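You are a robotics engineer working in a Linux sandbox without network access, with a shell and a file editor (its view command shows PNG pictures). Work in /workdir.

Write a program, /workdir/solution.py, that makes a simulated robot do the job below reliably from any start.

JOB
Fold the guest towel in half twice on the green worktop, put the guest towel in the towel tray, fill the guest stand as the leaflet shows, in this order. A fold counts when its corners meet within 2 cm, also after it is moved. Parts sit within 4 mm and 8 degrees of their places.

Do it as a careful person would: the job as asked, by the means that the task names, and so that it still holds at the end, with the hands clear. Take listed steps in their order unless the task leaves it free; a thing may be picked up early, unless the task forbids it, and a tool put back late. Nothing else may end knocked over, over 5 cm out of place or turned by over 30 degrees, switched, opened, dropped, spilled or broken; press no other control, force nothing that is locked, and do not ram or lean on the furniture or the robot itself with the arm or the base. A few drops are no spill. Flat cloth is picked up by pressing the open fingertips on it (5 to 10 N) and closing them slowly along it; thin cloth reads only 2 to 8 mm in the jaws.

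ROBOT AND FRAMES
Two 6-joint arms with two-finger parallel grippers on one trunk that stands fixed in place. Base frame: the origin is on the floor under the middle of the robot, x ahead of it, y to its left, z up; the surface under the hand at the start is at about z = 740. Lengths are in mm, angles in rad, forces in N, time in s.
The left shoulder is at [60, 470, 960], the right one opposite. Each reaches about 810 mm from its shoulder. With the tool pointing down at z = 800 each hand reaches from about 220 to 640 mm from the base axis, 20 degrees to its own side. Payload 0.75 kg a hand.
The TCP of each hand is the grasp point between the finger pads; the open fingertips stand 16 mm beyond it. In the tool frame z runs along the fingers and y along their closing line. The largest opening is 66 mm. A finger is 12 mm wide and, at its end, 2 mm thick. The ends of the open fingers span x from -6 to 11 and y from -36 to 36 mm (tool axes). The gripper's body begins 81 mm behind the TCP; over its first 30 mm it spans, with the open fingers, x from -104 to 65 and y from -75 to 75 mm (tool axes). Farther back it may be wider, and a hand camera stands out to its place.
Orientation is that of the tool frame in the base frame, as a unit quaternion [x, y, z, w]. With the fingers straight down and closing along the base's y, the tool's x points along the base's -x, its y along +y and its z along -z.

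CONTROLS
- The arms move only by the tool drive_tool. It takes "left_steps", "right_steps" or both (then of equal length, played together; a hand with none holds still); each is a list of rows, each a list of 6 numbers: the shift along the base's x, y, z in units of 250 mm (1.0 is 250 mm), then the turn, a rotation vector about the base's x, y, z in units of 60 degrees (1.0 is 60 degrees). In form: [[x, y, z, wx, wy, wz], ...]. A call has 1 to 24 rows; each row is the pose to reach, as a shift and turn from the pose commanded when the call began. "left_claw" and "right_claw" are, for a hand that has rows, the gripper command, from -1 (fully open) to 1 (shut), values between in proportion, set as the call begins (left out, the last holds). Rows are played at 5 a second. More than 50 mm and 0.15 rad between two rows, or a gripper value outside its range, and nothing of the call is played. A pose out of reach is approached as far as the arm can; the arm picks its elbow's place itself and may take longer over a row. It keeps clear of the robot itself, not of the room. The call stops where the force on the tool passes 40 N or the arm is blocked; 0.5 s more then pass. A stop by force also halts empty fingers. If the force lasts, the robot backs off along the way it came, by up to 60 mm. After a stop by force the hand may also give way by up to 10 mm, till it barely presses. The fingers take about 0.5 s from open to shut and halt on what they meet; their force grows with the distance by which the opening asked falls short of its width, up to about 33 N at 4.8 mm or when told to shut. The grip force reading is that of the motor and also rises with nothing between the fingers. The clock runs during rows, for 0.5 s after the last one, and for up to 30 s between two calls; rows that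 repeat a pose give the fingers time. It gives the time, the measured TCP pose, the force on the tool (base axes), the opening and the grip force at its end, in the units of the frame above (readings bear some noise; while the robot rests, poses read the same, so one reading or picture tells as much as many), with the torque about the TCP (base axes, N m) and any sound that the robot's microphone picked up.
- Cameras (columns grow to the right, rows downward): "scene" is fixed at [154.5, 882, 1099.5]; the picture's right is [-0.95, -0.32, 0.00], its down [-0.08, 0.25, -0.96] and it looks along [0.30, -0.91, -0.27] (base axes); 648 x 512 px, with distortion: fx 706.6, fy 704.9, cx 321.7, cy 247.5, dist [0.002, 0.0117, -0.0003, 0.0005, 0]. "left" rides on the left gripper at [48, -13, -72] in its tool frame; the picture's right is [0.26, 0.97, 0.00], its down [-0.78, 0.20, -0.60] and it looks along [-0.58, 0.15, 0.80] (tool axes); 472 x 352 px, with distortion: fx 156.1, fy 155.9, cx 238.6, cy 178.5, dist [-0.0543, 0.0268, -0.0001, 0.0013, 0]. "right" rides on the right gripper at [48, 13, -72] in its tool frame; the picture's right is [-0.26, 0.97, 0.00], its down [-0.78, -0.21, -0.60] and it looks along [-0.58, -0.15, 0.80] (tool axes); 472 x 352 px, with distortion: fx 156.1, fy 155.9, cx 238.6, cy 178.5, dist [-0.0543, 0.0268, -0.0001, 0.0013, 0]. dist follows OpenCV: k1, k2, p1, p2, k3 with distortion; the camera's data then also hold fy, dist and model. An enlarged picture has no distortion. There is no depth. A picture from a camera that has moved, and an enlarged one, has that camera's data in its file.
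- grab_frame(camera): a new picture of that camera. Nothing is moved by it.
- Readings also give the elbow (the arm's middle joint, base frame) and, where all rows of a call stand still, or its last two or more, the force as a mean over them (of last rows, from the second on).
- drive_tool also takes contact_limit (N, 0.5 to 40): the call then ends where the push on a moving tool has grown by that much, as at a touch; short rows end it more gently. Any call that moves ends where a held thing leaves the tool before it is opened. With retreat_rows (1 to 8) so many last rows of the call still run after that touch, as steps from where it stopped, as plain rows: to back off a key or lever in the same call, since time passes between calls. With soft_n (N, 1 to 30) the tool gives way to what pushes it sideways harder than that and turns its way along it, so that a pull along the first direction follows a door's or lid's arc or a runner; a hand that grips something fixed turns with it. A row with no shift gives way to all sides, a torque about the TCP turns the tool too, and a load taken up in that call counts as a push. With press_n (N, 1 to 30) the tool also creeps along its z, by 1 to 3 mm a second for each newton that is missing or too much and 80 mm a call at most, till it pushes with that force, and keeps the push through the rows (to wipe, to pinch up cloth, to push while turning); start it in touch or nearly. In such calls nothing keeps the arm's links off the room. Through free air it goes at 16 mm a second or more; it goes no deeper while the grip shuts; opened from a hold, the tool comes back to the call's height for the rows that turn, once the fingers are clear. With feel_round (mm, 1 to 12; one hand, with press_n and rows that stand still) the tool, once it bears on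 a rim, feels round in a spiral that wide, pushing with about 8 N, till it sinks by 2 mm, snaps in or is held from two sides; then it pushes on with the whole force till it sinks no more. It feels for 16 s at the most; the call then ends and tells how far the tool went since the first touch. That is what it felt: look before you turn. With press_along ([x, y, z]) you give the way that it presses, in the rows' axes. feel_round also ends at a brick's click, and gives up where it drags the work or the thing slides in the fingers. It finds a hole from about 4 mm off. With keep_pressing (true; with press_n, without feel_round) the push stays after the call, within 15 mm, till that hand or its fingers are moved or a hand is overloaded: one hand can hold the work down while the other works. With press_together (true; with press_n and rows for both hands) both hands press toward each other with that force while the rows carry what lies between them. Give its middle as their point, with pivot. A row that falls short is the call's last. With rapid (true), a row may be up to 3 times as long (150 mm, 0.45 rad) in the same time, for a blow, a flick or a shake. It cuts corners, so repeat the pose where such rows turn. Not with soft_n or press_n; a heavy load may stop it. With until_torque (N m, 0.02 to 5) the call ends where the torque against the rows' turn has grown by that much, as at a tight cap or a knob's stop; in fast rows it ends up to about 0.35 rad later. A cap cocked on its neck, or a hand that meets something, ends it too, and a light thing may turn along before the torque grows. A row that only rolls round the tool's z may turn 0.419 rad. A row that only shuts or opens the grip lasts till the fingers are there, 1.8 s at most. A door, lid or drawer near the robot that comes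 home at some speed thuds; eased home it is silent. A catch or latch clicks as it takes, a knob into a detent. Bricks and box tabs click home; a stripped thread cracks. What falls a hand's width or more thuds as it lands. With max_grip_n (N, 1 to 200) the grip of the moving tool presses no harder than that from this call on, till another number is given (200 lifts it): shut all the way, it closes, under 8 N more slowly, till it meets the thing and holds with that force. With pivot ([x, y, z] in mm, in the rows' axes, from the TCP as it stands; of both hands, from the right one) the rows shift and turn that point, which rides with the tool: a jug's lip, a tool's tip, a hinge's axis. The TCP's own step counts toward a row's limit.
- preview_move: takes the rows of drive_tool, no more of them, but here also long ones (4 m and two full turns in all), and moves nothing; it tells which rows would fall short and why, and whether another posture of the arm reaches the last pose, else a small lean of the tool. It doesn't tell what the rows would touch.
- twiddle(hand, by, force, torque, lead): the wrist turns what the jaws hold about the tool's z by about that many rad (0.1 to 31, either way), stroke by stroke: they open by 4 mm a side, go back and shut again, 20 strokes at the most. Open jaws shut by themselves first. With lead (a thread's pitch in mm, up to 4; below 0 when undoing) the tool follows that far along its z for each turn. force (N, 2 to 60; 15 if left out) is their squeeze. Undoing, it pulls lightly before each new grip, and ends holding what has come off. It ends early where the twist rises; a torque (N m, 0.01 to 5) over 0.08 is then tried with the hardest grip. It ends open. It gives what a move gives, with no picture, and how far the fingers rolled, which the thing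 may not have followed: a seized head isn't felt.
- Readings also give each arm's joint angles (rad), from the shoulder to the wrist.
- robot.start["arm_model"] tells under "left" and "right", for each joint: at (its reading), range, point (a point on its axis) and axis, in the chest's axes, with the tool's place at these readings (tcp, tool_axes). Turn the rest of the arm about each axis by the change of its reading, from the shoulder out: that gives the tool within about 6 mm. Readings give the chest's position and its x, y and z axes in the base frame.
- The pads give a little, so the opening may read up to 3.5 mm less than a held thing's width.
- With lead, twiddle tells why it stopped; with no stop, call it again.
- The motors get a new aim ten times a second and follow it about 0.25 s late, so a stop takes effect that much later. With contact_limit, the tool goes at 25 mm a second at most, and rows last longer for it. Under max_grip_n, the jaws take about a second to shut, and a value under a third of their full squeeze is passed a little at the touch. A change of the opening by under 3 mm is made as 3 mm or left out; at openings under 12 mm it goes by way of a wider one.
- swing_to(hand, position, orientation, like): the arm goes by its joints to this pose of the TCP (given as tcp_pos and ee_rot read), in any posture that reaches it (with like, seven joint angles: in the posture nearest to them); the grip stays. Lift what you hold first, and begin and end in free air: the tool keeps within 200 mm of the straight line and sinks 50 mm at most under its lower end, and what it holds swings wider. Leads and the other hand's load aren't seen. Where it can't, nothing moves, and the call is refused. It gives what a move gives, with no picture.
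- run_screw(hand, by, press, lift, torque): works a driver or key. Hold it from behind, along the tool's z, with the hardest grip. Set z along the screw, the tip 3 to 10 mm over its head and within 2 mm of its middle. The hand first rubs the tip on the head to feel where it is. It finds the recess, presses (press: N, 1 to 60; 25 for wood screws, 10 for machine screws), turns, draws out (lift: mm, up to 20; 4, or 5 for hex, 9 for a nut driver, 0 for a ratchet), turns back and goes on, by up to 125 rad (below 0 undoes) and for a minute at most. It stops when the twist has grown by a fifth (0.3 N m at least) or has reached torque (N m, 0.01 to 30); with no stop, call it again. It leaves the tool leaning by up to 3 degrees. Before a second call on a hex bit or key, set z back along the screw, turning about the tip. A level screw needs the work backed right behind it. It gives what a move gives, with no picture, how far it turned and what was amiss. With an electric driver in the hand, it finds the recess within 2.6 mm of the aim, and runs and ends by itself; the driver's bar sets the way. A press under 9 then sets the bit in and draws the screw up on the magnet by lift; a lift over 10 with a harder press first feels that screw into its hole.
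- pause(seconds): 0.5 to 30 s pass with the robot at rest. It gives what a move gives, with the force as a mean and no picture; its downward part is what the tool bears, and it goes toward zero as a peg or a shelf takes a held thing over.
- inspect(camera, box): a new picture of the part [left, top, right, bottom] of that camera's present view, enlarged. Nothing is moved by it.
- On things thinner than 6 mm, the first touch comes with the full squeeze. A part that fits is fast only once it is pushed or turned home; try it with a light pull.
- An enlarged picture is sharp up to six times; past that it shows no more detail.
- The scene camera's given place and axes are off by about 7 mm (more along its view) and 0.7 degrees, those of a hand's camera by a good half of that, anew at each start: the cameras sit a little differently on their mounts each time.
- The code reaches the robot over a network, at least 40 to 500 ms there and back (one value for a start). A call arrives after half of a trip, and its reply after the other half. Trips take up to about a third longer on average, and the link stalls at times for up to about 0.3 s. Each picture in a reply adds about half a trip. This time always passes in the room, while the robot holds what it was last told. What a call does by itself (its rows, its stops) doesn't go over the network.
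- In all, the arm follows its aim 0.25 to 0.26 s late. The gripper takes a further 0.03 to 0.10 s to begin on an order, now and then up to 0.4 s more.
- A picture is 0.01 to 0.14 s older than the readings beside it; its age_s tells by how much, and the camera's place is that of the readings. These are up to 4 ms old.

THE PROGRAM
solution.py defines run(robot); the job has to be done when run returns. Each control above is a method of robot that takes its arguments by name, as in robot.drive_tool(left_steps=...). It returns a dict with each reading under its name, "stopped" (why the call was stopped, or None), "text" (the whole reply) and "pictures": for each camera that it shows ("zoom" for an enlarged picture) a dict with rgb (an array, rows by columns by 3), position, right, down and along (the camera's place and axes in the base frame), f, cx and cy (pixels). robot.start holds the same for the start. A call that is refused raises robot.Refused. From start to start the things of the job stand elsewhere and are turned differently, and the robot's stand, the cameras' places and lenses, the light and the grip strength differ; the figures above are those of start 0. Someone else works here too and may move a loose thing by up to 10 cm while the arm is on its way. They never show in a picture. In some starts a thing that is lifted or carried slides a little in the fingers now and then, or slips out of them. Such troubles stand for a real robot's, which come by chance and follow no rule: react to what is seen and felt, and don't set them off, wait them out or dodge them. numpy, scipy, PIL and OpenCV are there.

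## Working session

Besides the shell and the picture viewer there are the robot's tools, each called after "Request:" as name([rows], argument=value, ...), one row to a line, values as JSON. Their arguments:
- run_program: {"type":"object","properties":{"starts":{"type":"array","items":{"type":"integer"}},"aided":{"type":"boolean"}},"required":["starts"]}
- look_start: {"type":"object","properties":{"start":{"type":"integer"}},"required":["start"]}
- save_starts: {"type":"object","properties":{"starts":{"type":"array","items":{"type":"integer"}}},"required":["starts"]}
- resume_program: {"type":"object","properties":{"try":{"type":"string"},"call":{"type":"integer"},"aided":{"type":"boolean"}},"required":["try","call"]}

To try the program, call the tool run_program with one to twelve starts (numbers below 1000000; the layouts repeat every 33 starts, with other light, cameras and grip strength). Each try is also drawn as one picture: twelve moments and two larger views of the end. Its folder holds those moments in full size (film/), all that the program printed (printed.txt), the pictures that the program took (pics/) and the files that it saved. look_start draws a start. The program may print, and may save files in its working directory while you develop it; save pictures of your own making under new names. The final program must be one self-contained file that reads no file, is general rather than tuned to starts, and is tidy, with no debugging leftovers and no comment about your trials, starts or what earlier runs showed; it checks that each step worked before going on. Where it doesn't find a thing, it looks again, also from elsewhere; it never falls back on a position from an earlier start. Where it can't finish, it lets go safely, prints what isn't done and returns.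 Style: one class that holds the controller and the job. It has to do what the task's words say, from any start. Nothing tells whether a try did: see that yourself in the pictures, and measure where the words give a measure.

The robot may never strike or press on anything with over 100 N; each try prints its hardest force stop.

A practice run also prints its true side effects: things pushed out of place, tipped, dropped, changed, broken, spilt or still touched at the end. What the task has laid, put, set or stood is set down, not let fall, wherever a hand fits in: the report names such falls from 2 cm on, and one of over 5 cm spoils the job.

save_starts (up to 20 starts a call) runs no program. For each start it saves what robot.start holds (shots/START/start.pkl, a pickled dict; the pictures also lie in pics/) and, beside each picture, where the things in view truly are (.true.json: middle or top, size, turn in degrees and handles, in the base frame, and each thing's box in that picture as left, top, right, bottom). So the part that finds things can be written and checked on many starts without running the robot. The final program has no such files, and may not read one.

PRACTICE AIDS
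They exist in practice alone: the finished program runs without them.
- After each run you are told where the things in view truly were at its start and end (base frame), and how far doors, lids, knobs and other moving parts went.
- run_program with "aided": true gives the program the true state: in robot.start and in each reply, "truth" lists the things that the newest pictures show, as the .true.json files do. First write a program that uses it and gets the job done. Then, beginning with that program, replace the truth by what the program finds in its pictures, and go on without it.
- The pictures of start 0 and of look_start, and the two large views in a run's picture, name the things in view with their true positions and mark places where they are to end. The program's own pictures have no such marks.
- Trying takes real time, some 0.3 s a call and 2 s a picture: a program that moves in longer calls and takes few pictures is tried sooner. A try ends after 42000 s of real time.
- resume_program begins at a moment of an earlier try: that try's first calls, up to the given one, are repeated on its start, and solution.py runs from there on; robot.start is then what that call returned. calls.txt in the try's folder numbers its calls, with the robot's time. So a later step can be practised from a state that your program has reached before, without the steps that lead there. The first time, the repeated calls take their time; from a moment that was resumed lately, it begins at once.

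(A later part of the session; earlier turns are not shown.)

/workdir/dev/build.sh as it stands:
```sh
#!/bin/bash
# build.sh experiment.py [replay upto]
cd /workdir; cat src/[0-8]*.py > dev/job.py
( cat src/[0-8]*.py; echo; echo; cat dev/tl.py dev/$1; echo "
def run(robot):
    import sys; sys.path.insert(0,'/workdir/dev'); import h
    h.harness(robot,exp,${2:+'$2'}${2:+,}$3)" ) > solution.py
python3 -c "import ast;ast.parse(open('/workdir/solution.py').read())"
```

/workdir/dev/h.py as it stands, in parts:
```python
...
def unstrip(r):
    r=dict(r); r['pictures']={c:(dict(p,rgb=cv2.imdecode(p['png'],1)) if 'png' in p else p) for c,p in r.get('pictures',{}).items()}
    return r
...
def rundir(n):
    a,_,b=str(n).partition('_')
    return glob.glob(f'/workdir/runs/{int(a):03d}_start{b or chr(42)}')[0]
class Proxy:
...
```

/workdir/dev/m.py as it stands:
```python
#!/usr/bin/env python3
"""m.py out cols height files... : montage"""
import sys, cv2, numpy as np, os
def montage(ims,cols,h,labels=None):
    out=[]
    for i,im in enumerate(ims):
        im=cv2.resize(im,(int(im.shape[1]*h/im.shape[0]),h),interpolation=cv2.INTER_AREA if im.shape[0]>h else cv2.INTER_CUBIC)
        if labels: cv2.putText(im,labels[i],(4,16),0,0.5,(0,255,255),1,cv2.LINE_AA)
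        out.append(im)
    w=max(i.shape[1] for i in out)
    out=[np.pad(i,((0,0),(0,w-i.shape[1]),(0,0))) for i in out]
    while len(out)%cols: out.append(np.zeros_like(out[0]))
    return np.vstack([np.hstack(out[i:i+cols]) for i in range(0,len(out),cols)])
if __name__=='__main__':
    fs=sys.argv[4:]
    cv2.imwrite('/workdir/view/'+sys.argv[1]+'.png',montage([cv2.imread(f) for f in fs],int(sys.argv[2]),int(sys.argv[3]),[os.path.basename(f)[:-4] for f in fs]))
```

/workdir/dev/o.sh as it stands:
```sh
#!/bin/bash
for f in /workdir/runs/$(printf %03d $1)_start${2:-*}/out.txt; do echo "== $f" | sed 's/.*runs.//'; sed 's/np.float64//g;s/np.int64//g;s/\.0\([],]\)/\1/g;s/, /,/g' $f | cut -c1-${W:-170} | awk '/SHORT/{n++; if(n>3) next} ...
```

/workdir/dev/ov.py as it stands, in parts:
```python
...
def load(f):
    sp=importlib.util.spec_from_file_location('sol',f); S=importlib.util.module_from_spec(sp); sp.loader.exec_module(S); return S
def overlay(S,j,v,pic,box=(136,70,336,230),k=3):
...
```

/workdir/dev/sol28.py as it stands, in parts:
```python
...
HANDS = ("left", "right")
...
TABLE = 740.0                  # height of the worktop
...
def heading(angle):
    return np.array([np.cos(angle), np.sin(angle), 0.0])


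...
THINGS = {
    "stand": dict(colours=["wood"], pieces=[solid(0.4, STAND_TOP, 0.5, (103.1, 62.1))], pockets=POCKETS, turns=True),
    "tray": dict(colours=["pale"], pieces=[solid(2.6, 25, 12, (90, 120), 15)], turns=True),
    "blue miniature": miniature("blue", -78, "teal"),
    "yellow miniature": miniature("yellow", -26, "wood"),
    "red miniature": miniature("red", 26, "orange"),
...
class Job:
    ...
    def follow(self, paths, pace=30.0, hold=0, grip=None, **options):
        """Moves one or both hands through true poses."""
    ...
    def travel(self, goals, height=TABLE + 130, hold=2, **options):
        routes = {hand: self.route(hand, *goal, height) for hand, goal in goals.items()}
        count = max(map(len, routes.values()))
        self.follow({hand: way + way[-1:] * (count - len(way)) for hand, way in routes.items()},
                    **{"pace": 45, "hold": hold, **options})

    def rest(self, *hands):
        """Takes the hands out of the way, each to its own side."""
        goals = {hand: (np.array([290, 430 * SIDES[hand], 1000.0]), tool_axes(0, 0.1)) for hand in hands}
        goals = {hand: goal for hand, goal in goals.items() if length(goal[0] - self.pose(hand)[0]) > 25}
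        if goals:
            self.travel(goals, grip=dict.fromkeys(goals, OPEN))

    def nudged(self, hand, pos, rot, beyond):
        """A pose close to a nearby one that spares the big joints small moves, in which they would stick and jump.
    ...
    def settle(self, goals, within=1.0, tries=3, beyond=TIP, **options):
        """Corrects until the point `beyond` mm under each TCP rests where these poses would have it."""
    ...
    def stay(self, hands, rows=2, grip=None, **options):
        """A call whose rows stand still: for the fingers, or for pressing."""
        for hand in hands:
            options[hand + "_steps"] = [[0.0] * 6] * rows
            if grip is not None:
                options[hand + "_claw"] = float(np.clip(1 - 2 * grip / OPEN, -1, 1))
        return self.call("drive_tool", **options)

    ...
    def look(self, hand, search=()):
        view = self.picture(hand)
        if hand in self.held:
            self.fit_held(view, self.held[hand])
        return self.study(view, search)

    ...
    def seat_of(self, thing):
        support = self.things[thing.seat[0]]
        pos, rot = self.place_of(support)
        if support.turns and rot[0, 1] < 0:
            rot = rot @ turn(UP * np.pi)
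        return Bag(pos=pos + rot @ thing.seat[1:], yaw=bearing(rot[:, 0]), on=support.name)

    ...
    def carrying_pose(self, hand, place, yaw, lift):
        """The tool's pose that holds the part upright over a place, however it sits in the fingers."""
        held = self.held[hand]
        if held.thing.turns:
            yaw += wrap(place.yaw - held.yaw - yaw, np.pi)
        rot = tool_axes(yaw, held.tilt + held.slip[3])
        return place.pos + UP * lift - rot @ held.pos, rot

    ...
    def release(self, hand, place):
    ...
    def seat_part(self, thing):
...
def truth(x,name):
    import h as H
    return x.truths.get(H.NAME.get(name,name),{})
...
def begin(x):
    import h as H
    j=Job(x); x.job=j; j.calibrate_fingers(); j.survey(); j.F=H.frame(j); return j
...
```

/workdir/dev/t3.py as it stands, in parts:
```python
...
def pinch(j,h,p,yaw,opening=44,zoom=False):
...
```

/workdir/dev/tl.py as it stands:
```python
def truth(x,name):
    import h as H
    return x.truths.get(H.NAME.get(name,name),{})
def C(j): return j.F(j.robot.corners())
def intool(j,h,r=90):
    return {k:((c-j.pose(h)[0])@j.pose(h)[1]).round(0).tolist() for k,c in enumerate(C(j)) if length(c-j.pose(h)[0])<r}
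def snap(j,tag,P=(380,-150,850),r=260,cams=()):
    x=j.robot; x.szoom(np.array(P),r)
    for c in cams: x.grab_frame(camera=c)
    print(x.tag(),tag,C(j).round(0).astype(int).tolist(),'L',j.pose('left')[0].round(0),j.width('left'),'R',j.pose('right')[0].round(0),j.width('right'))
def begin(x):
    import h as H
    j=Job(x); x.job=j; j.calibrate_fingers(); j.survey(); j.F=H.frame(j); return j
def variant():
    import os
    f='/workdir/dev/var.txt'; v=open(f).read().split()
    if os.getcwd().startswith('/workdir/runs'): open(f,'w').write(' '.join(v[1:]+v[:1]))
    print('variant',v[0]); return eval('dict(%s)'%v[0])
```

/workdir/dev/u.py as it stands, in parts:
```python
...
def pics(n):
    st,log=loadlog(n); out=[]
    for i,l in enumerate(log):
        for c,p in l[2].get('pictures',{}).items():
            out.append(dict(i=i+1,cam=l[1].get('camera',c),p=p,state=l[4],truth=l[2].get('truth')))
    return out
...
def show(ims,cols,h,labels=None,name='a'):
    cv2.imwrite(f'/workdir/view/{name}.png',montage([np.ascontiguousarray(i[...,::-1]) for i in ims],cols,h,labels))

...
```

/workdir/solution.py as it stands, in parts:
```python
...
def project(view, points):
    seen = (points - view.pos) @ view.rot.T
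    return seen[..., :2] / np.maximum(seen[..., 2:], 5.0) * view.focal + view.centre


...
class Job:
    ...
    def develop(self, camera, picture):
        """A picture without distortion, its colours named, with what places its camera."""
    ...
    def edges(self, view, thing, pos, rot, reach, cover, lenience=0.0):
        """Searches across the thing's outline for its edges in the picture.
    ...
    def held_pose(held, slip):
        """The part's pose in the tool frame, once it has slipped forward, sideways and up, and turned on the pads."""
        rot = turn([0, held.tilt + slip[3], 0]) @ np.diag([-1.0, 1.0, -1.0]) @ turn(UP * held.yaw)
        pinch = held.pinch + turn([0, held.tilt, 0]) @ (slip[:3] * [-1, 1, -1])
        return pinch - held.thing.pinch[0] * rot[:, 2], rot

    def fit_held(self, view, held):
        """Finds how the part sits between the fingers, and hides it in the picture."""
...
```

```bash
cd /workdir/dev; cp ../runs/024_start14/solution.py old24.py; cat hf.py | head -50; python3 - <<'E'
from u import *
q=pics('28_14')[20]
for t in q['truth']: print({k:v for k,v in t.items() if k!='box'})
E
```

```text
import ov,h,pickle,numpy as np,collections,sys
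N=ov.load('/workdir/solution.py'); j=N.Job(h.Proxy(None,'26_14')); R=collections.defaultdict(list); P=collections.defaultdict(list)
for run,n,first,d,rep,state,cam,mount,green in pickle.load(open('held.pkl','rb')):
    j.state=state; j.arms[cam].mount=mount; j.green=green; v=j.develop(cam,h.unstrip(rep)['pictures'][cam]); lab=v.labels.copy()
    hd=N.Bag(thing=j.things[d['name']],tilt=d['tilt'],pinch=d['pinch'],yaw=np.pi/2,slip=np.zeros(5)); hd.pos,hd.rot=p0,r0=j.held_pose(hd,hd.slip)
    j.fit_held(v,hd); inner=hd.debug[5]; k=d['name'].split()[-1]
    if np.abs(hd.slip[3])>.12: print(run,n,k,hd.slip,hd.debug[3])
    if first: P[k].append(np.r_[hd.slip*[1,1,1,57,1],hd.debug[3]*10])
    if k!='lid': inner.labels=lab
    e=j.edges(inner,hd.thing,p0,r0,4,hd.debug[6],.6); m=j.edge_misses(inner,e,p0,r0)[1]; z=e.points[:,2]; H=hd.thing.size[2]
    if first: R[k].append([np.median(m[s]) if s.any() else np.nan for s in(z<1.5,(z>3)&(z<H-3),z>H-1.5)])
for k in R: print(k,'bottom/side/top',np.nanmean(R[k],0),np.nanstd(R[k],0),len(R[k]),'slip',np.mean(P[k],0),np.std(P[k],0))
{'name': 'guest towel', 'centre': [505.0, -153.0, 764.0], 'corners': [[391.0, -183.0, 743.0], [624.0, -237.0, 743.0], [634.0, -212.0, 745.0], [476.0, -47.0, 744.0]], 'top_z': 800.0, 'own_corners': [[419.0, -134.0, 743.0], [492.0, -215.0, 743.0], [624.0, -237.0, 743.0], [432.0, -121.0, 789.0]], 'lies_open': 0.23}
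{'name': 'green worktop', 'top': [624.0, -47.0, 740.0], 'size': [1320.0, 730.0], 'yaw': -94.0}
{'name': 'towel tray', 'top': [473.0, -384.0, 744.0], 'size': [202.0, 262.0], 'yaw': -85.0}
{'name': 'cotton pot', 'centre': [448.0, 397.0, 761.0], 'size': [42.0, 42.0, 42.0], 'yaw': 57.0, 'tilt': 0, 'foot_top_z': [740.0, 782.0]}
{'name': 'guest tumbler', 'centre': [327.0, 248.0, 776.0], 'size': [51.0, 51.0, 72.0], 'yaw': 176.0, 'tilt': 0, 'foot_top_z': [740.0, 812.0]}
{'name': 'wrapped guest soap', 'centre': [587.0, 59.0, 754.0], 'size': [32.0, 52.0, 28.0], 'yaw': -108.0, 'tilt': 0, 'foot_top_z': [740.0, 768.0]}
{'name': 'blue miniature', 'centre': [632.0, 376.0, 785.0], 'size': [26.0, 26.0, 75.0], 'yaw': -77.0, 'tilt': 0, 'foot_top_z': [748.0, 823.0]}
{'name': 'yellow miniature', 'centre': [327.0, 153.0, 777.0], 'size': [26.0, 26.0, 75.0], 'yaw': -177.0, 'tilt': 0, 'foot_top_z': [740.0, 815.0]}
{'name': 'red miniature', 'centre': [327.0, 425.0, 777.0], 'size': [26.0, 26.0, 75.0], 'yaw': 93.0, 'tilt': 0, 'foot_top_z': [740.0, 815.0]}
{'name': 'purple miniature', 'centre': [408.0, 302.0, 777.0], 'size': [26.0, 26.0, 75.0], 'yaw': 169.0, 'tilt': 0, 'foot_top_z': [740.0, 815.0]}
{'name': 'pot lid', 'centre': [420.0, 128.0, 747.0], 'size': [49.0, 49.0, 14.0], 'yaw': -172.0, 'tilt': 0, 'foot_top_z': [740.0, 754.0]}
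{'name': 'tumbler cover', 'centre': [427.0, 223.0, 747.0], 'size': [58.0, 58.0, 14.0], 'yaw': -85.0, 'tilt': 0, 'foot_top_z': [740.0, 754.0]}
{'name': 'guest stand', 'centre': [587.0, 301.0, 751.0], 'size': [208.0, 126.0, 22.0], 'yaw': -94.0, 'tilt': 0, 'foot_top_z': [740.0, 762.0]}
{'name': 'towel tray', 'centre': [473.0, -384.0, 752.0], 'size': [210.0, 270.0, 25.0], 'yaw': -85.0, 'tilt': 0, 'foot_top_z': [740.0, 765.0]}
```

```bash
cd /workdir/dev; cat > p2.py <<'E'
def exp(x):
    j=begin(x); self=j; rng=np.random.default_rng(1)
    def put(thing,plan):
        hand=plan.hand
        if plan.goal.on is None: return Job.put(j,thing,plan)
        off=np.zeros(3)
        def pose(lift):
            p,r=self.carrying_pose(hand,self.seat_of(thing),plan.end_yaw,lift); return p+off,r
        def lift_now():
            pos, rot = self.pose(hand)
            return (pos + rot @ self.held[hand].pos)[2] - self.seat_of(thing).pos[2]
        over = TABLE + 108 - plan.goal.pos[2]
        self.travel({hand: pose(over)}, height=pose(over)[0][2], pace=35); self.look(hand, THINGS)
        rim = self.things[plan.goal.on].size[2] - thing.seat[3]; beyond = thing.pinch[0]
        print(x.tag(),thing.name,'tilt',plan.tilt)
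        for k in range(7):
            pre=(4,8)[k%2]; off=heading(k//2*2.1+len(thing.name))*2.0*(k<6)
            self.follow({hand: [pose(rim + 14)]}, pace=20, hold=2); self.look(hand)
            self.settle({hand: pose(rim + 6)}, 1.5, 2, beyond); self.look(hand)
            s0=self.held[hand].slip.copy(); S0=self.estimate[self.things[plan.goal.on].slots].copy()
            self.settle({hand: pose(rim + 3)}, 0.6, 4, beyond)
            self.follow({hand: [self.nudged(hand, *pose(rim - pre), beyond)]}, pace=3, hold=1)
            a=lift_now()-rim; b=np.nan
            if a>-2.5:
                pos, rot = self.pose(hand)
                ring=[pos+heading(t)*min(1.2+.2*t,2.8) for t in np.arange(21)*np.pi/6]+[pos]
                self.follow({hand:[self.nudged(hand,p,rot,beyond) for p in ring]},hold=1); b=lift_now()-rim
            self.stay([hand], 5, press_n=5, press_along=[0, 0, -1]); c=lift_now()-rim
            keep=pickle.dumps((self.held[hand].slip,self.held[hand].pos,self.held[hand].rot)); self.look(hand); T=truth(x,thing.name)
            self.held[hand].slip,self.held[hand].pos,self.held[hand].rot=pickle.loads(keep)
            print('  pre',pre,'z %.1f %.1f %.1f'%(a,b,c),'true',T['foot_top_z'][0],T['tilt'],'slip',(s0*[1,1,1,57,1])[:4].round(1),'sup',truth(x,plan.goal.on)['centre'][:2],truth(x,plan.goal.on)['yaw'])
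        self.release(hand, plan.goal)
    import pickle
    j.put=put
    for n in ['blue miniature','soap','tumbler','tumbler cover']:
        j.seat_part(j.things[n])
    j.rest(*HANDS)
E
./build.sh p2.py
```

```text
(no output)
```

Request:
run_program(starts=[5,10,14], aided=true)

```text
start 5: the program ran to its end; ended at 469 s after 400 calls; force stops 0; side effects: none; picture: runs/029_start5/film.png
truly, at the start (base frame, mm): guest towel middle [458.0, -178.0, 764.0], its own corners [[368.0, -191.0, 743.0], [467.0, -240.0, 743.0], [602.0, -215.0, 743.0], [380.0, -167.0, 794.0]], 23% lying open; green worktop top [555.0, -94.0, 740.0], turned -84.0 degrees; towel tray top [523.0, -459.0, 744.0], turned -55.0 degrees; cotton pot middle [398.0, 41.0, 761.0], turned 109.0 degrees; guest tumbler middle [277.0, 421.0, 776.0], turned 98.0 degrees; wrapped guest soap middle [533.0, -17.0, 754.0], turned -92.0 degrees; blue miniature middle [342.0, -67.0, 777.0], turned -170.0 degrees; yellow miniature middle [371.0, 402.0, 777.0], turned -159.0 degrees; red miniature middle [515.0, 85.0, 777.0], turned 106.0 degrees; purple miniature middle [319.0, 307.0, 777.0], turned 33.0 degrees; pot lid middle [273.0, 217.0, 747.0], turned -136.0 degrees; tumbler cover middle [245.0, -91.0, 747.0], turned 31.0 degrees; guest stand middle [458.0, 242.0, 751.0], turned -84.0 degrees; leaflet middle [696.0, 179.0, 873.0], turned -85.0 degrees
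truly, at the end (base frame, mm): guest towel middle [458.0, -178.0, 764.0], its own corners [[368.0, -191.0, 743.0], [467.0, -240.0, 743.0], [602.0, -215.0, 743.0], [380.0, -167.0, 794.0]], 23% lying open; green worktop top [555.0, -94.0, 740.0], turned -84.0 degrees; towel tray top [523.0, -459.0, 744.0], turned -55.0 degrees; cotton pot middle [398.0, 41.0, 761.0], turned 109.0 degrees; guest tumbler middle [417.0, 315.0, 784.0], turned 99.0 degrees; wrapped guest soap middle [429.0, 244.0, 769.0], turned -84.0 degrees; blue miniature middle [482.0, 333.0, 785.0], turned -131.0 degrees; yellow miniature middle [371.0, 402.0, 777.0], turned -159.0 degrees; red miniature middle [515.0, 85.0, 777.0], turned 106.0 degrees; purple miniature middle [319.0, 307.0, 777.0], turned 33.0 degrees; pot lid middle [273.0, 217.0, 747.0], turned -136.0 degrees; tumbler cover middle [417.0, 314.0, 817.0], turned 138.0 degrees; guest stand middle [451.0, 251.0, 751.0], turned -84.0 degrees; towel tray middle [523.0, -459.0, 752.0], turned -55.0 degrees

start 10: the program ran to its end; ended at 505 s after 410 calls; force stops 0; side effects: none; picture: runs/029_start10/film.png
truly, at the start (base frame, mm): guest towel middle [476.0, -231.0, 763.0], its own corners [[387.0, -217.0, 743.0], [466.0, -293.0, 743.0], [593.0, -313.0, 743.0], [403.0, -239.0, 799.0]], 23% lying open; green worktop top [648.0, -191.0, 740.0], turned -94.0 degrees; towel tray top [558.0, -526.0, 744.0], turned -120.0 degrees; cotton pot middle [376.0, 237.0, 761.0], turned 20.0 degrees; guest tumbler middle [479.0, 166.0, 776.0], turned -140.0 degrees; wrapped guest soap middle [558.0, -121.0, 754.0], turned 82.0 degrees; blue miniature middle [358.0, 120.0, 777.0], turned -158.0 degrees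; yellow miniature middle [570.0, -18.0, 777.0], turned 8.0 degrees; red miniature middle [411.0, 66.0, 777.0], turned 4.0 degrees; purple miniature middle [358.0, 66.0, 777.0], turned 132.0 degrees; pot lid middle [624.0, 338.0, 747.0], turned 63.0 degrees; tumbler cover middle [450.0, -87.0, 747.0], turned -161.0 degrees; guest stand middle [613.0, 158.0, 751.0], turned -94.0 degrees
truly, at the end (base frame, mm): guest towel middle [476.0, -231.0, 763.0], its own corners [[387.0, -217.0, 743.0], [466.0, -293.0, 743.0], [593.0, -313.0, 743.0], [403.0, -239.0, 799.0]], 23% lying open; green worktop top [648.0, -191.0, 740.0], turned -94.0 degrees; towel tray top [558.0, -526.0, 744.0], turned -120.0 degrees; cotton pot middle [376.0, 237.0, 761.0], turned 20.0 degrees; guest tumbler middle [588.0, 227.0, 784.0], turned -144.0 degrees; wrapped guest soap middle [586.0, 155.0, 762.0], turned 89.0 degrees; blue miniature middle [654.0, 237.0, 785.0], turned -103.0 degrees; yellow miniature middle [570.0, -18.0, 777.0], turned 8.0 degrees; red miniature middle [411.0, 66.0, 777.0], turned 4.0 degrees; purple miniature middle [358.0, 66.0, 777.0], turned 132.0 degrees; pot lid middle [624.0, 338.0, 747.0], turned 63.0 degrees; tumbler cover middle [589.0, 228.0, 817.0], turned -130.0 degrees; towel tray middle [558.0, -526.0, 752.0], turned -120.0 degrees

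start 14: the program ran to its end; ended at 502 s after 396 calls; force stops 0; side effects: none; picture: runs/029_start14/film.png
truly, at the start (base frame, mm): guest towel middle [505.0, -153.0, 764.0], its own corners [[419.0, -134.0, 743.0], [492.0, -215.0, 743.0], [624.0, -237.0, 743.0], [432.0, -121.0, 789.0]], 23% lying open; green worktop top [624.0, -47.0, 740.0], turned -94.0 degrees; towel tray top [473.0, -384.0, 744.0], turned -85.0 degrees; cotton pot middle [448.0, 397.0, 761.0], turned 57.0 degrees; guest tumbler middle [327.0, 248.0, 776.0], turned 176.0 degrees; wrapped guest soap middle [587.0, 59.0, 754.0], turned -108.0 degrees; blue miniature middle [494.0, 144.0, 777.0], turned -106.0 degrees; yellow miniature middle [327.0, 153.0, 777.0], turned -177.0 degrees; red miniature middle [327.0, 425.0, 777.0], turned 93.0 degrees; purple miniature middle [408.0, 302.0, 777.0], turned 169.0 degrees; pot lid middle [420.0, 128.0, 747.0], turned -172.0 degrees; tumbler cover middle [427.0, 223.0, 747.0], turned -85.0 degrees; guest stand middle [587.0, 301.0, 751.0], turned -94.0 degrees; towel tray middle [473.0, -384.0, 752.0], turned -85.0 degrees
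truly, at the end (base frame, mm): guest towel middle [505.0, -153.0, 764.0], its own corners [[419.0, -134.0, 743.0], [492.0, -215.0, 743.0], [624.0, -237.0, 743.0], [432.0, -121.0, 789.0]], 23% lying open; green worktop top [624.0, -47.0, 740.0], turned -94.0 degrees; towel tray top [473.0, -384.0, 744.0], turned -85.0 degrees; cotton pot middle [448.0, 397.0, 761.0], turned 57.0 degrees; guest tumbler middle [547.0, 364.0, 784.0], turned -166.0 degrees; wrapped guest soap middle [549.0, 293.0, 769.0], turned -91.0 degrees; blue miniature middle [614.0, 375.0, 785.0], turned -74.0 degrees; yellow miniature middle [327.0, 153.0, 777.0], turned -177.0 degrees; red miniature middle [327.0, 425.0, 777.0], turned 93.0 degrees; purple miniature middle [408.0, 302.0, 777.0], turned 169.0 degrees; pot lid middle [420.0, 128.0, 747.0], turned -172.0 degrees; tumbler cover middle [551.0, 364.0, 823.0], turned -61.0 degrees; towel tray middle [473.0, -384.0, 752.0], turned -85.0 degrees; guest stand middle [573.0, 297.0, 751.0], turned -91.0 degrees
```

```bash
cd /workdir/dev; ./o.sh 29 | grep -v "hover\|sunk\|pressed"
```

```text
029_start10/out.txt
[28 t40 r54] blue miniature tilt 0.44999999999999996
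  pre 4 z -3.9 nan -14.2 true 748.0 1 slip [-0.3  0.2  0.1  0.7] sup [614,159] -94.0
  pre 8 z -7.3 nan -14.4 true 748.0 0 slip [-0.4  0.4 -0.3  0.6] sup [616,160] -95.0
  pre 4 z -5.2 nan -14.0 true 748.0 1 slip [-0.4  0.3 -0.   1.1] sup [614,160] -94.0
  pre 8 z -5.0 nan -13.5 true 748.0 1 slip [-0.4  0.2  0.2  1.2] sup [613,160] -94.0
  pre 4 z 0.3 -0.6 -0.7 true 761.0 0 slip [-0.6  0.1 -0.1  1.1] sup [613,160] -94.0
  pre 8 z -7.4 nan -14.1 true 748.0 0 slip [-0.4  0.3  0.   1.1] sup [614,160] -94.0
  pre 4 z -3.8 nan -13.6 true 748.0 1 slip [-0.7  0.4  0.2  1.2] sup [613,160] -94.0
   put True [-4.3  1.3  0. ]
   put True [1.2 0.6 0. ]
[134 t172 r248] soap tilt 0.3
  pre 4 z -1.5 -3.4 -10.3 true 748.0 5 slip [0.9 0.4 1.3 4.7] sup [615,160] -93.0
  pre 8 z -9.5 nan -13.8 true 748.0 0 slip [ 0.8 -0.1  0.1  1.6] sup [614,159] -93.0
  pre 4 z -0.9 -1.3 -1.0 true 755.0 8 slip [ 0.7 -0.   2.   8.3] sup [615,157] -93.0
  pre 8 z -1.3 -2.3 -2.4 true 755.0 8 slip [0.7 0.1 1.8 7.1] sup [616,156] -93.0
  pre 4 z -3.3 nan -10.9 true 748.0 4 slip [ 1.  -0.4  1.6  5.5] sup [614,158] -93.0
  pre 8 z -2.1 -6.3 -10.5 true 748.0 5 slip [ 0.9 -0.3  1.5  6.1] sup [616,159] -93.0
  pre 4 z -0.5 -1.0 -1.3 true 756.0 6 slip [ 0.7 -0.1  2.   7.5] sup [618,158] -93.0
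   put True [ 5.4 -0.9  0. ]
[231 t293 r449] tumbler tilt 0.3
  pre 4 z -3.0 nan -15.4 true 748.0 0 slip [-0.3  0.4 -1.4 -0.5] sup [618,158] -93.0
  pre 8 z -5.3 nan -15.7 true 748.0 0 slip [-0.2  0.4 -1.4 -0.9] sup [617,159] -92.0
  pre 4 z -3.9 nan -14.6 true 748.0 0 slip [-0.3  0.6 -0.5 -0.6] sup [617,159] -92.0
  pre 8 z -3.8 nan -11.6 true 751.0 1 slip [-0.3  0.5 -1.2 -1.1] sup [614,160] -91.0
  pre 4 z -3.3 nan -14.5 true 748.0 0 slip [-0.2  0.6 -0.3 -1.2] sup [613,160] -91.0
  pre 8 z -7.0 nan -15.3 true 748.0 0 slip [-0.2  0.6 -0.7 -1.1] sup [612,160] -91.0
  pre 4 z -1.4 -2.4 -9.5 true 753.0 0 slip [-0.   0.5 -0.5 -1.2] sup [613,160] -91.0
   put True [-4.5  2.6  0. ]
[319 t392 r625] tumbler cover tilt 0.6
  pre 4 z -0.0 -3.9 -9.6 true 810.0 1 slip [-0.1  0.3  0.3 -0.4] sup [588,228] -134.0
  pre 8 z -6.4 nan -10.0 true 810.0 1 slip [-0.1  0.3  0.3  1. ] sup [588,228] -134.0
  pre 4 z 0.3 -0.4 -0.7 true 816.0 5 slip [-0.   0.3  0.6  1.2] sup [587,227] -137.0
  pre 8 z 0.4 -1.1 -1.2 true 815.0 7 slip [-0.1  0.3  0.7 -2.1] sup [589,228] -138.0
  pre 4 z 0.0 0.5 3.4 true 823.0 1 slip [ 0.1 -0.   0.8 -7.9] sup [587,227] -145.0
  pre 8 z 0.4 -0.5 3.1 true 820.0 3 slip [ 0.1  0.3  0.9 -6. ] sup [590,226] -145.0
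  pre 4 z -3.3 nan -9.4 true 810.0 0 slip [-0.2  0.6  0.7 -6.6] sup [588,227] -144.0
   put True [ 3.1 -0.5  0. ]
[410 t505 r849] end
029_start14/out.txt
[29 t41 r52] blue miniature tilt 0.3
  pre 4 z -1.5 -2.8 -0.4 true 761.0 2 slip [-0.2 -0.2  0.   0.2] sup [589,302] -95.0
  pre 8 z -4.2 nan -14.6 true 748.0 1 slip [-0.3 -0.3  0.1  0.4] sup [588,302] -94.0
  pre 4 z -2.4 -2.1 -0.4 true 761.0 2 slip [-0.4 -0.4  0.5  1.1] sup [587,302] -94.0
  pre 8 z -5.0 nan -13.6 true 748.0 1 slip [-0.3 -0.5  0.3  1.1] sup [585,301] -93.0
  pre 4 z -1.4 -3.8 -2.0 true 759.0 1 slip [-0.3 -0.6  0.4  1.1] sup [588,299] -95.0
  pre 8 z -0.3 -2.3 -0.7 true 760.0 2 slip [-0.5 -0.5  0.4  1.5] sup [588,298] -95.0
  pre 4 z -2.7 nan -14.5 true 748.0 0 slip [-0.4 -0.4 -0.3  1.7] sup [587,298] -94.0
   put True [-2.4  1.2  0. ]
[124 t164 r249] soap tilt 0.44999999999999996
  pre 4 z -2.8 nan -3.0 true 757.0 4 slip [ 0.3 -0.5  1.8  2.4] sup [588,297] -94.0
  pre 8 z 1.7 -2.7 -0.3 true 760.0 2 slip [ 0.  -0.2  2.8  3. ] sup [587,294] -94.0
  pre 4 z -1.2 -2.1 0.9 true 759.0 8 slip [-0.  -0.2  2.5  6.4] sup [584,293] -95.0
  pre 8 z -0.5 -1.1 -1.1 true 759.0 3 slip [-0.1 -0.2  2.7  1. ] sup [584,293] -95.0
  pre 4 z -3.6 nan -13.0 true 748.0 3 slip [ 0.  -0.4  2.5  1.3] sup [585,293] -95.0
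  pre 8 z -1.2 -3.6 -0.1 true 758.0 7 slip [ 0.1 -0.6  2.9  3.2] sup [585,295] -95.0
  pre 4 z -1.6 -3.0 -0.1 true 759.0 6 slip [ 0.1 -0.6  2.9  2.5] sup [582,295] -95.0
   put True [2.  1.5 0. ]
[222 t292 r463] tumbler tilt 0.3
  pre 4 z -1.3 -0.3 2.0 true 764.0 2 slip [-0.2 -0.  -0.7 -0.4] sup [582,295] -95.0
  pre 8 z -4.9 nan -15.5 true 748.0 0 slip [-0.2 -0.6 -0.4 -0.4] sup [583,295] -95.0
  pre 4 z -2.3 -1.6 -14.2 true 749.0 1 slip [-0.1 -0.1 -0.7 -0.7] sup [579,297] -93.0
  pre 8 z -6.7 nan -15.2 true 748.0 0 slip [-0.1 -0.2 -0.7 -0.7] sup [577,297] -92.0
  pre 4 z -4.5 nan -15.4 true 748.0 1 slip [-0.2 -0.1 -1.  -1.2] sup [577,297] -92.0
  pre 8 z -7.5 nan -15.8 true 748.0 0 slip [-0.1  0.  -0.7 -1.2] sup [575,297] -92.0
  pre 4 z -1.6 -1.7 -14.2 true 748.0 1 slip [-0.1 -0.2 -0.3 -1.6] sup [573,297] -91.0
   put True [-9.  -2.7  0. ]
[316 t408 r665] tumbler cover tilt 0.0
  pre 4 z -3.0 nan -10.5 true 810.0 1 slip [ 0.1 -0.6 -0.1 -0.5] sup [549,366] -155.0
  pre 8 z -4.2 nan -10.1 true 809.0 1 slip [ 0.1 -0.3  0.3 -0.4] sup [549,366] -155.0
  pre 4 z 0.0 -0.1 -3.7 true 811.0 7 slip [ 0.1 -0.3  0.1 -0.2] sup [548,367] -159.0
  pre 8 z -4.0 nan -5.0 true 807.0 12 slip [ 0.3 -0.4  0.7 -4.6] sup [547,367] -161.0
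  pre 4 z -4.7 nan -9.3 true 809.0 2 slip [  0.2  -0.    0.6 -16. ] sup [549,364] -161.0
  pre 8 z -4.5 nan -9.9 true 810.0 1 slip [  0.3  -0.2   0.4 -14.7] sup [547,364] -160.0
  pre 4 z -0.7 1.6 -2.8 true 811.0 9 slip [  0.3  -0.1   0.5 -14.1] sup [547,364] -166.0
   put False [-5.7  1.3  0. ]
[396 t502 r891] end
029_start5/out.txt
[31 t42 r52] blue miniature tilt 0.3
  pre 4 z -3.3 nan -12.6 true 750.0 0 slip [-0.5 -0.2 -5.8  0.6] sup [459,243] -84.0
  pre 8 z -3.7 nan -13.8 true 748.0 1 slip [-0.4 -0.1 -5.6  0.3] sup [459,246] -84.0
  pre 4 z -3.6 nan -14.7 true 748.0 1 slip [-0.6 -0.  -5.6  1.4] sup [458,247] -83.0
  pre 8 z -7.7 nan -15.3 true 748.0 1 slip [-0.5 -0.1 -6.   1. ] sup [458,246] -83.0
  pre 4 z -1.0 -1.7 -11.2 true 751.0 1 slip [-0.5 -0.3 -5.8  1.9] sup [458,246] -83.0
  pre 8 z -8.3 nan -14.8 true 748.0 0 slip [-0.7 -0.1 -4.9  3.8] sup [459,245] -83.0
  pre 4 z -3.2 nan -15.1 true 748.0 0 slip [-0.8 -0.1 -5.1  3.9] sup [458,246] -83.0
   put True [-1.9  1.9  0. ]
   put True [-0.8 -0.1  0. ]
[137 t167 r241] soap tilt 0.3
  pre 4 z -1.7 -1.7 -0.6 true 756.0 9 slip [ 0.8 -0.5  1.5  7. ] sup [460,240] -82.0
  pre 8 z -7.3 nan -13.6 true 748.0 0 slip [ 0.  -0.7  1.3 -0.5] sup [456,244] -84.0
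  pre 4 z -2.1 -3.7 -3.2 true 752.0 13 slip [ 1.1 -0.6  2.2  8.1] sup [457,242] -83.0
  pre 8 z -3.2 nan -3.4 true 753.0 11 slip [ 1.1 -0.9  2.6  3.3] sup [455,245] -84.0
  pre 4 z 0.9 -0.3 0.4 true 762.0 1 slip [ 1.6 -0.6  1.1 -1.7] sup [456,244] -84.0
  pre 8 z -2.3 -4.4 -1.9 true 754.0 13 slip [ 0.7 -0.6  2.8  4.4] sup [455,244] -84.0
  pre 4 z -0.8 -0.8 -0.9 true 752.0 15 slip [ 0.6 -1.   5.5  6.6] sup [454,249] -84.0
   put False [-6.3  5.7  0. ]
[231 t284 r432] tumbler tilt 0.3
  pre 4 z -2.8 nan -15.6 true 748.0 0 slip [-0.6  0.4 -1.3 -0.7] sup [454,249] -84.0
  pre 8 z -6.0 nan -16.2 true 748.0 0 slip [-0.5 -0.  -1.4 -1. ] sup [453,251] -85.0
  pre 4 z -3.8 nan -14.1 true 750.0 0 slip [-0.7  0.9 -1.2 -2.3] sup [452,252] -84.0
  pre 8 z -6.7 nan -16.0 true 748.0 0 slip [-0.6 -0.1 -1.  -4.7] sup [451,252] -84.0
  pre 4 z -4.2 nan -13.8 true 749.0 1 slip [-0.7  0.  -0.4 -7. ] sup [451,252] -84.0
  pre 8 z -7.0 nan -14.8 true 747.0 2 slip [-1.4 -0.1  0.1 -8.6] sup [451,251] -83.0
  pre 4 z -3.4 nan -13.9 true 749.0 1 slip [-0.6 -0.1 -0.2 -6.9] sup [451,251] -83.0
   put True [-3.  3.  0.]
[321 t380 r606] tumbler cover tilt 0.3
  pre 4 z -0.6 -2.5 -1.8 true 814.0 7 slip [-0.  -0.1 -2.   0.5] sup [419,315] 106.0
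  pre 8 z -7.8 nan -9.6 true 810.0 1 slip [-0.2 -0.1 -1.4 -3.5] sup [417,318] 107.0
  pre 4 z -1.3 -2.6 -2.7 true 807.0 17 slip [-0.1 -0.1 -1.  -1.8] sup [417,315] 103.0
  pre 8 z -5.5 nan -5.6 true 807.0 12 slip [  0.4  -0.2  -1.3 -15.7] sup [415,317] 101.0
  pre 4 z -0.0 -2.0 -4.3 true 813.0 3 slip [  0.5  -0.1  -0.9 -26.5] sup [416,314] 98.0
  pre 8 z -7.1 nan -9.3 true 810.0 1 slip [  0.4  -0.2  -0.8 -20.7] sup [416,315] 99.0
  pre 4 z -3.1 nan -9.2 true 810.0 1 slip [  0.4   0.   -0.7 -19.7] sup [417,315] 99.0
   put True [ 3.6 -2.1  0. ]
[400 t469 r807] end
```

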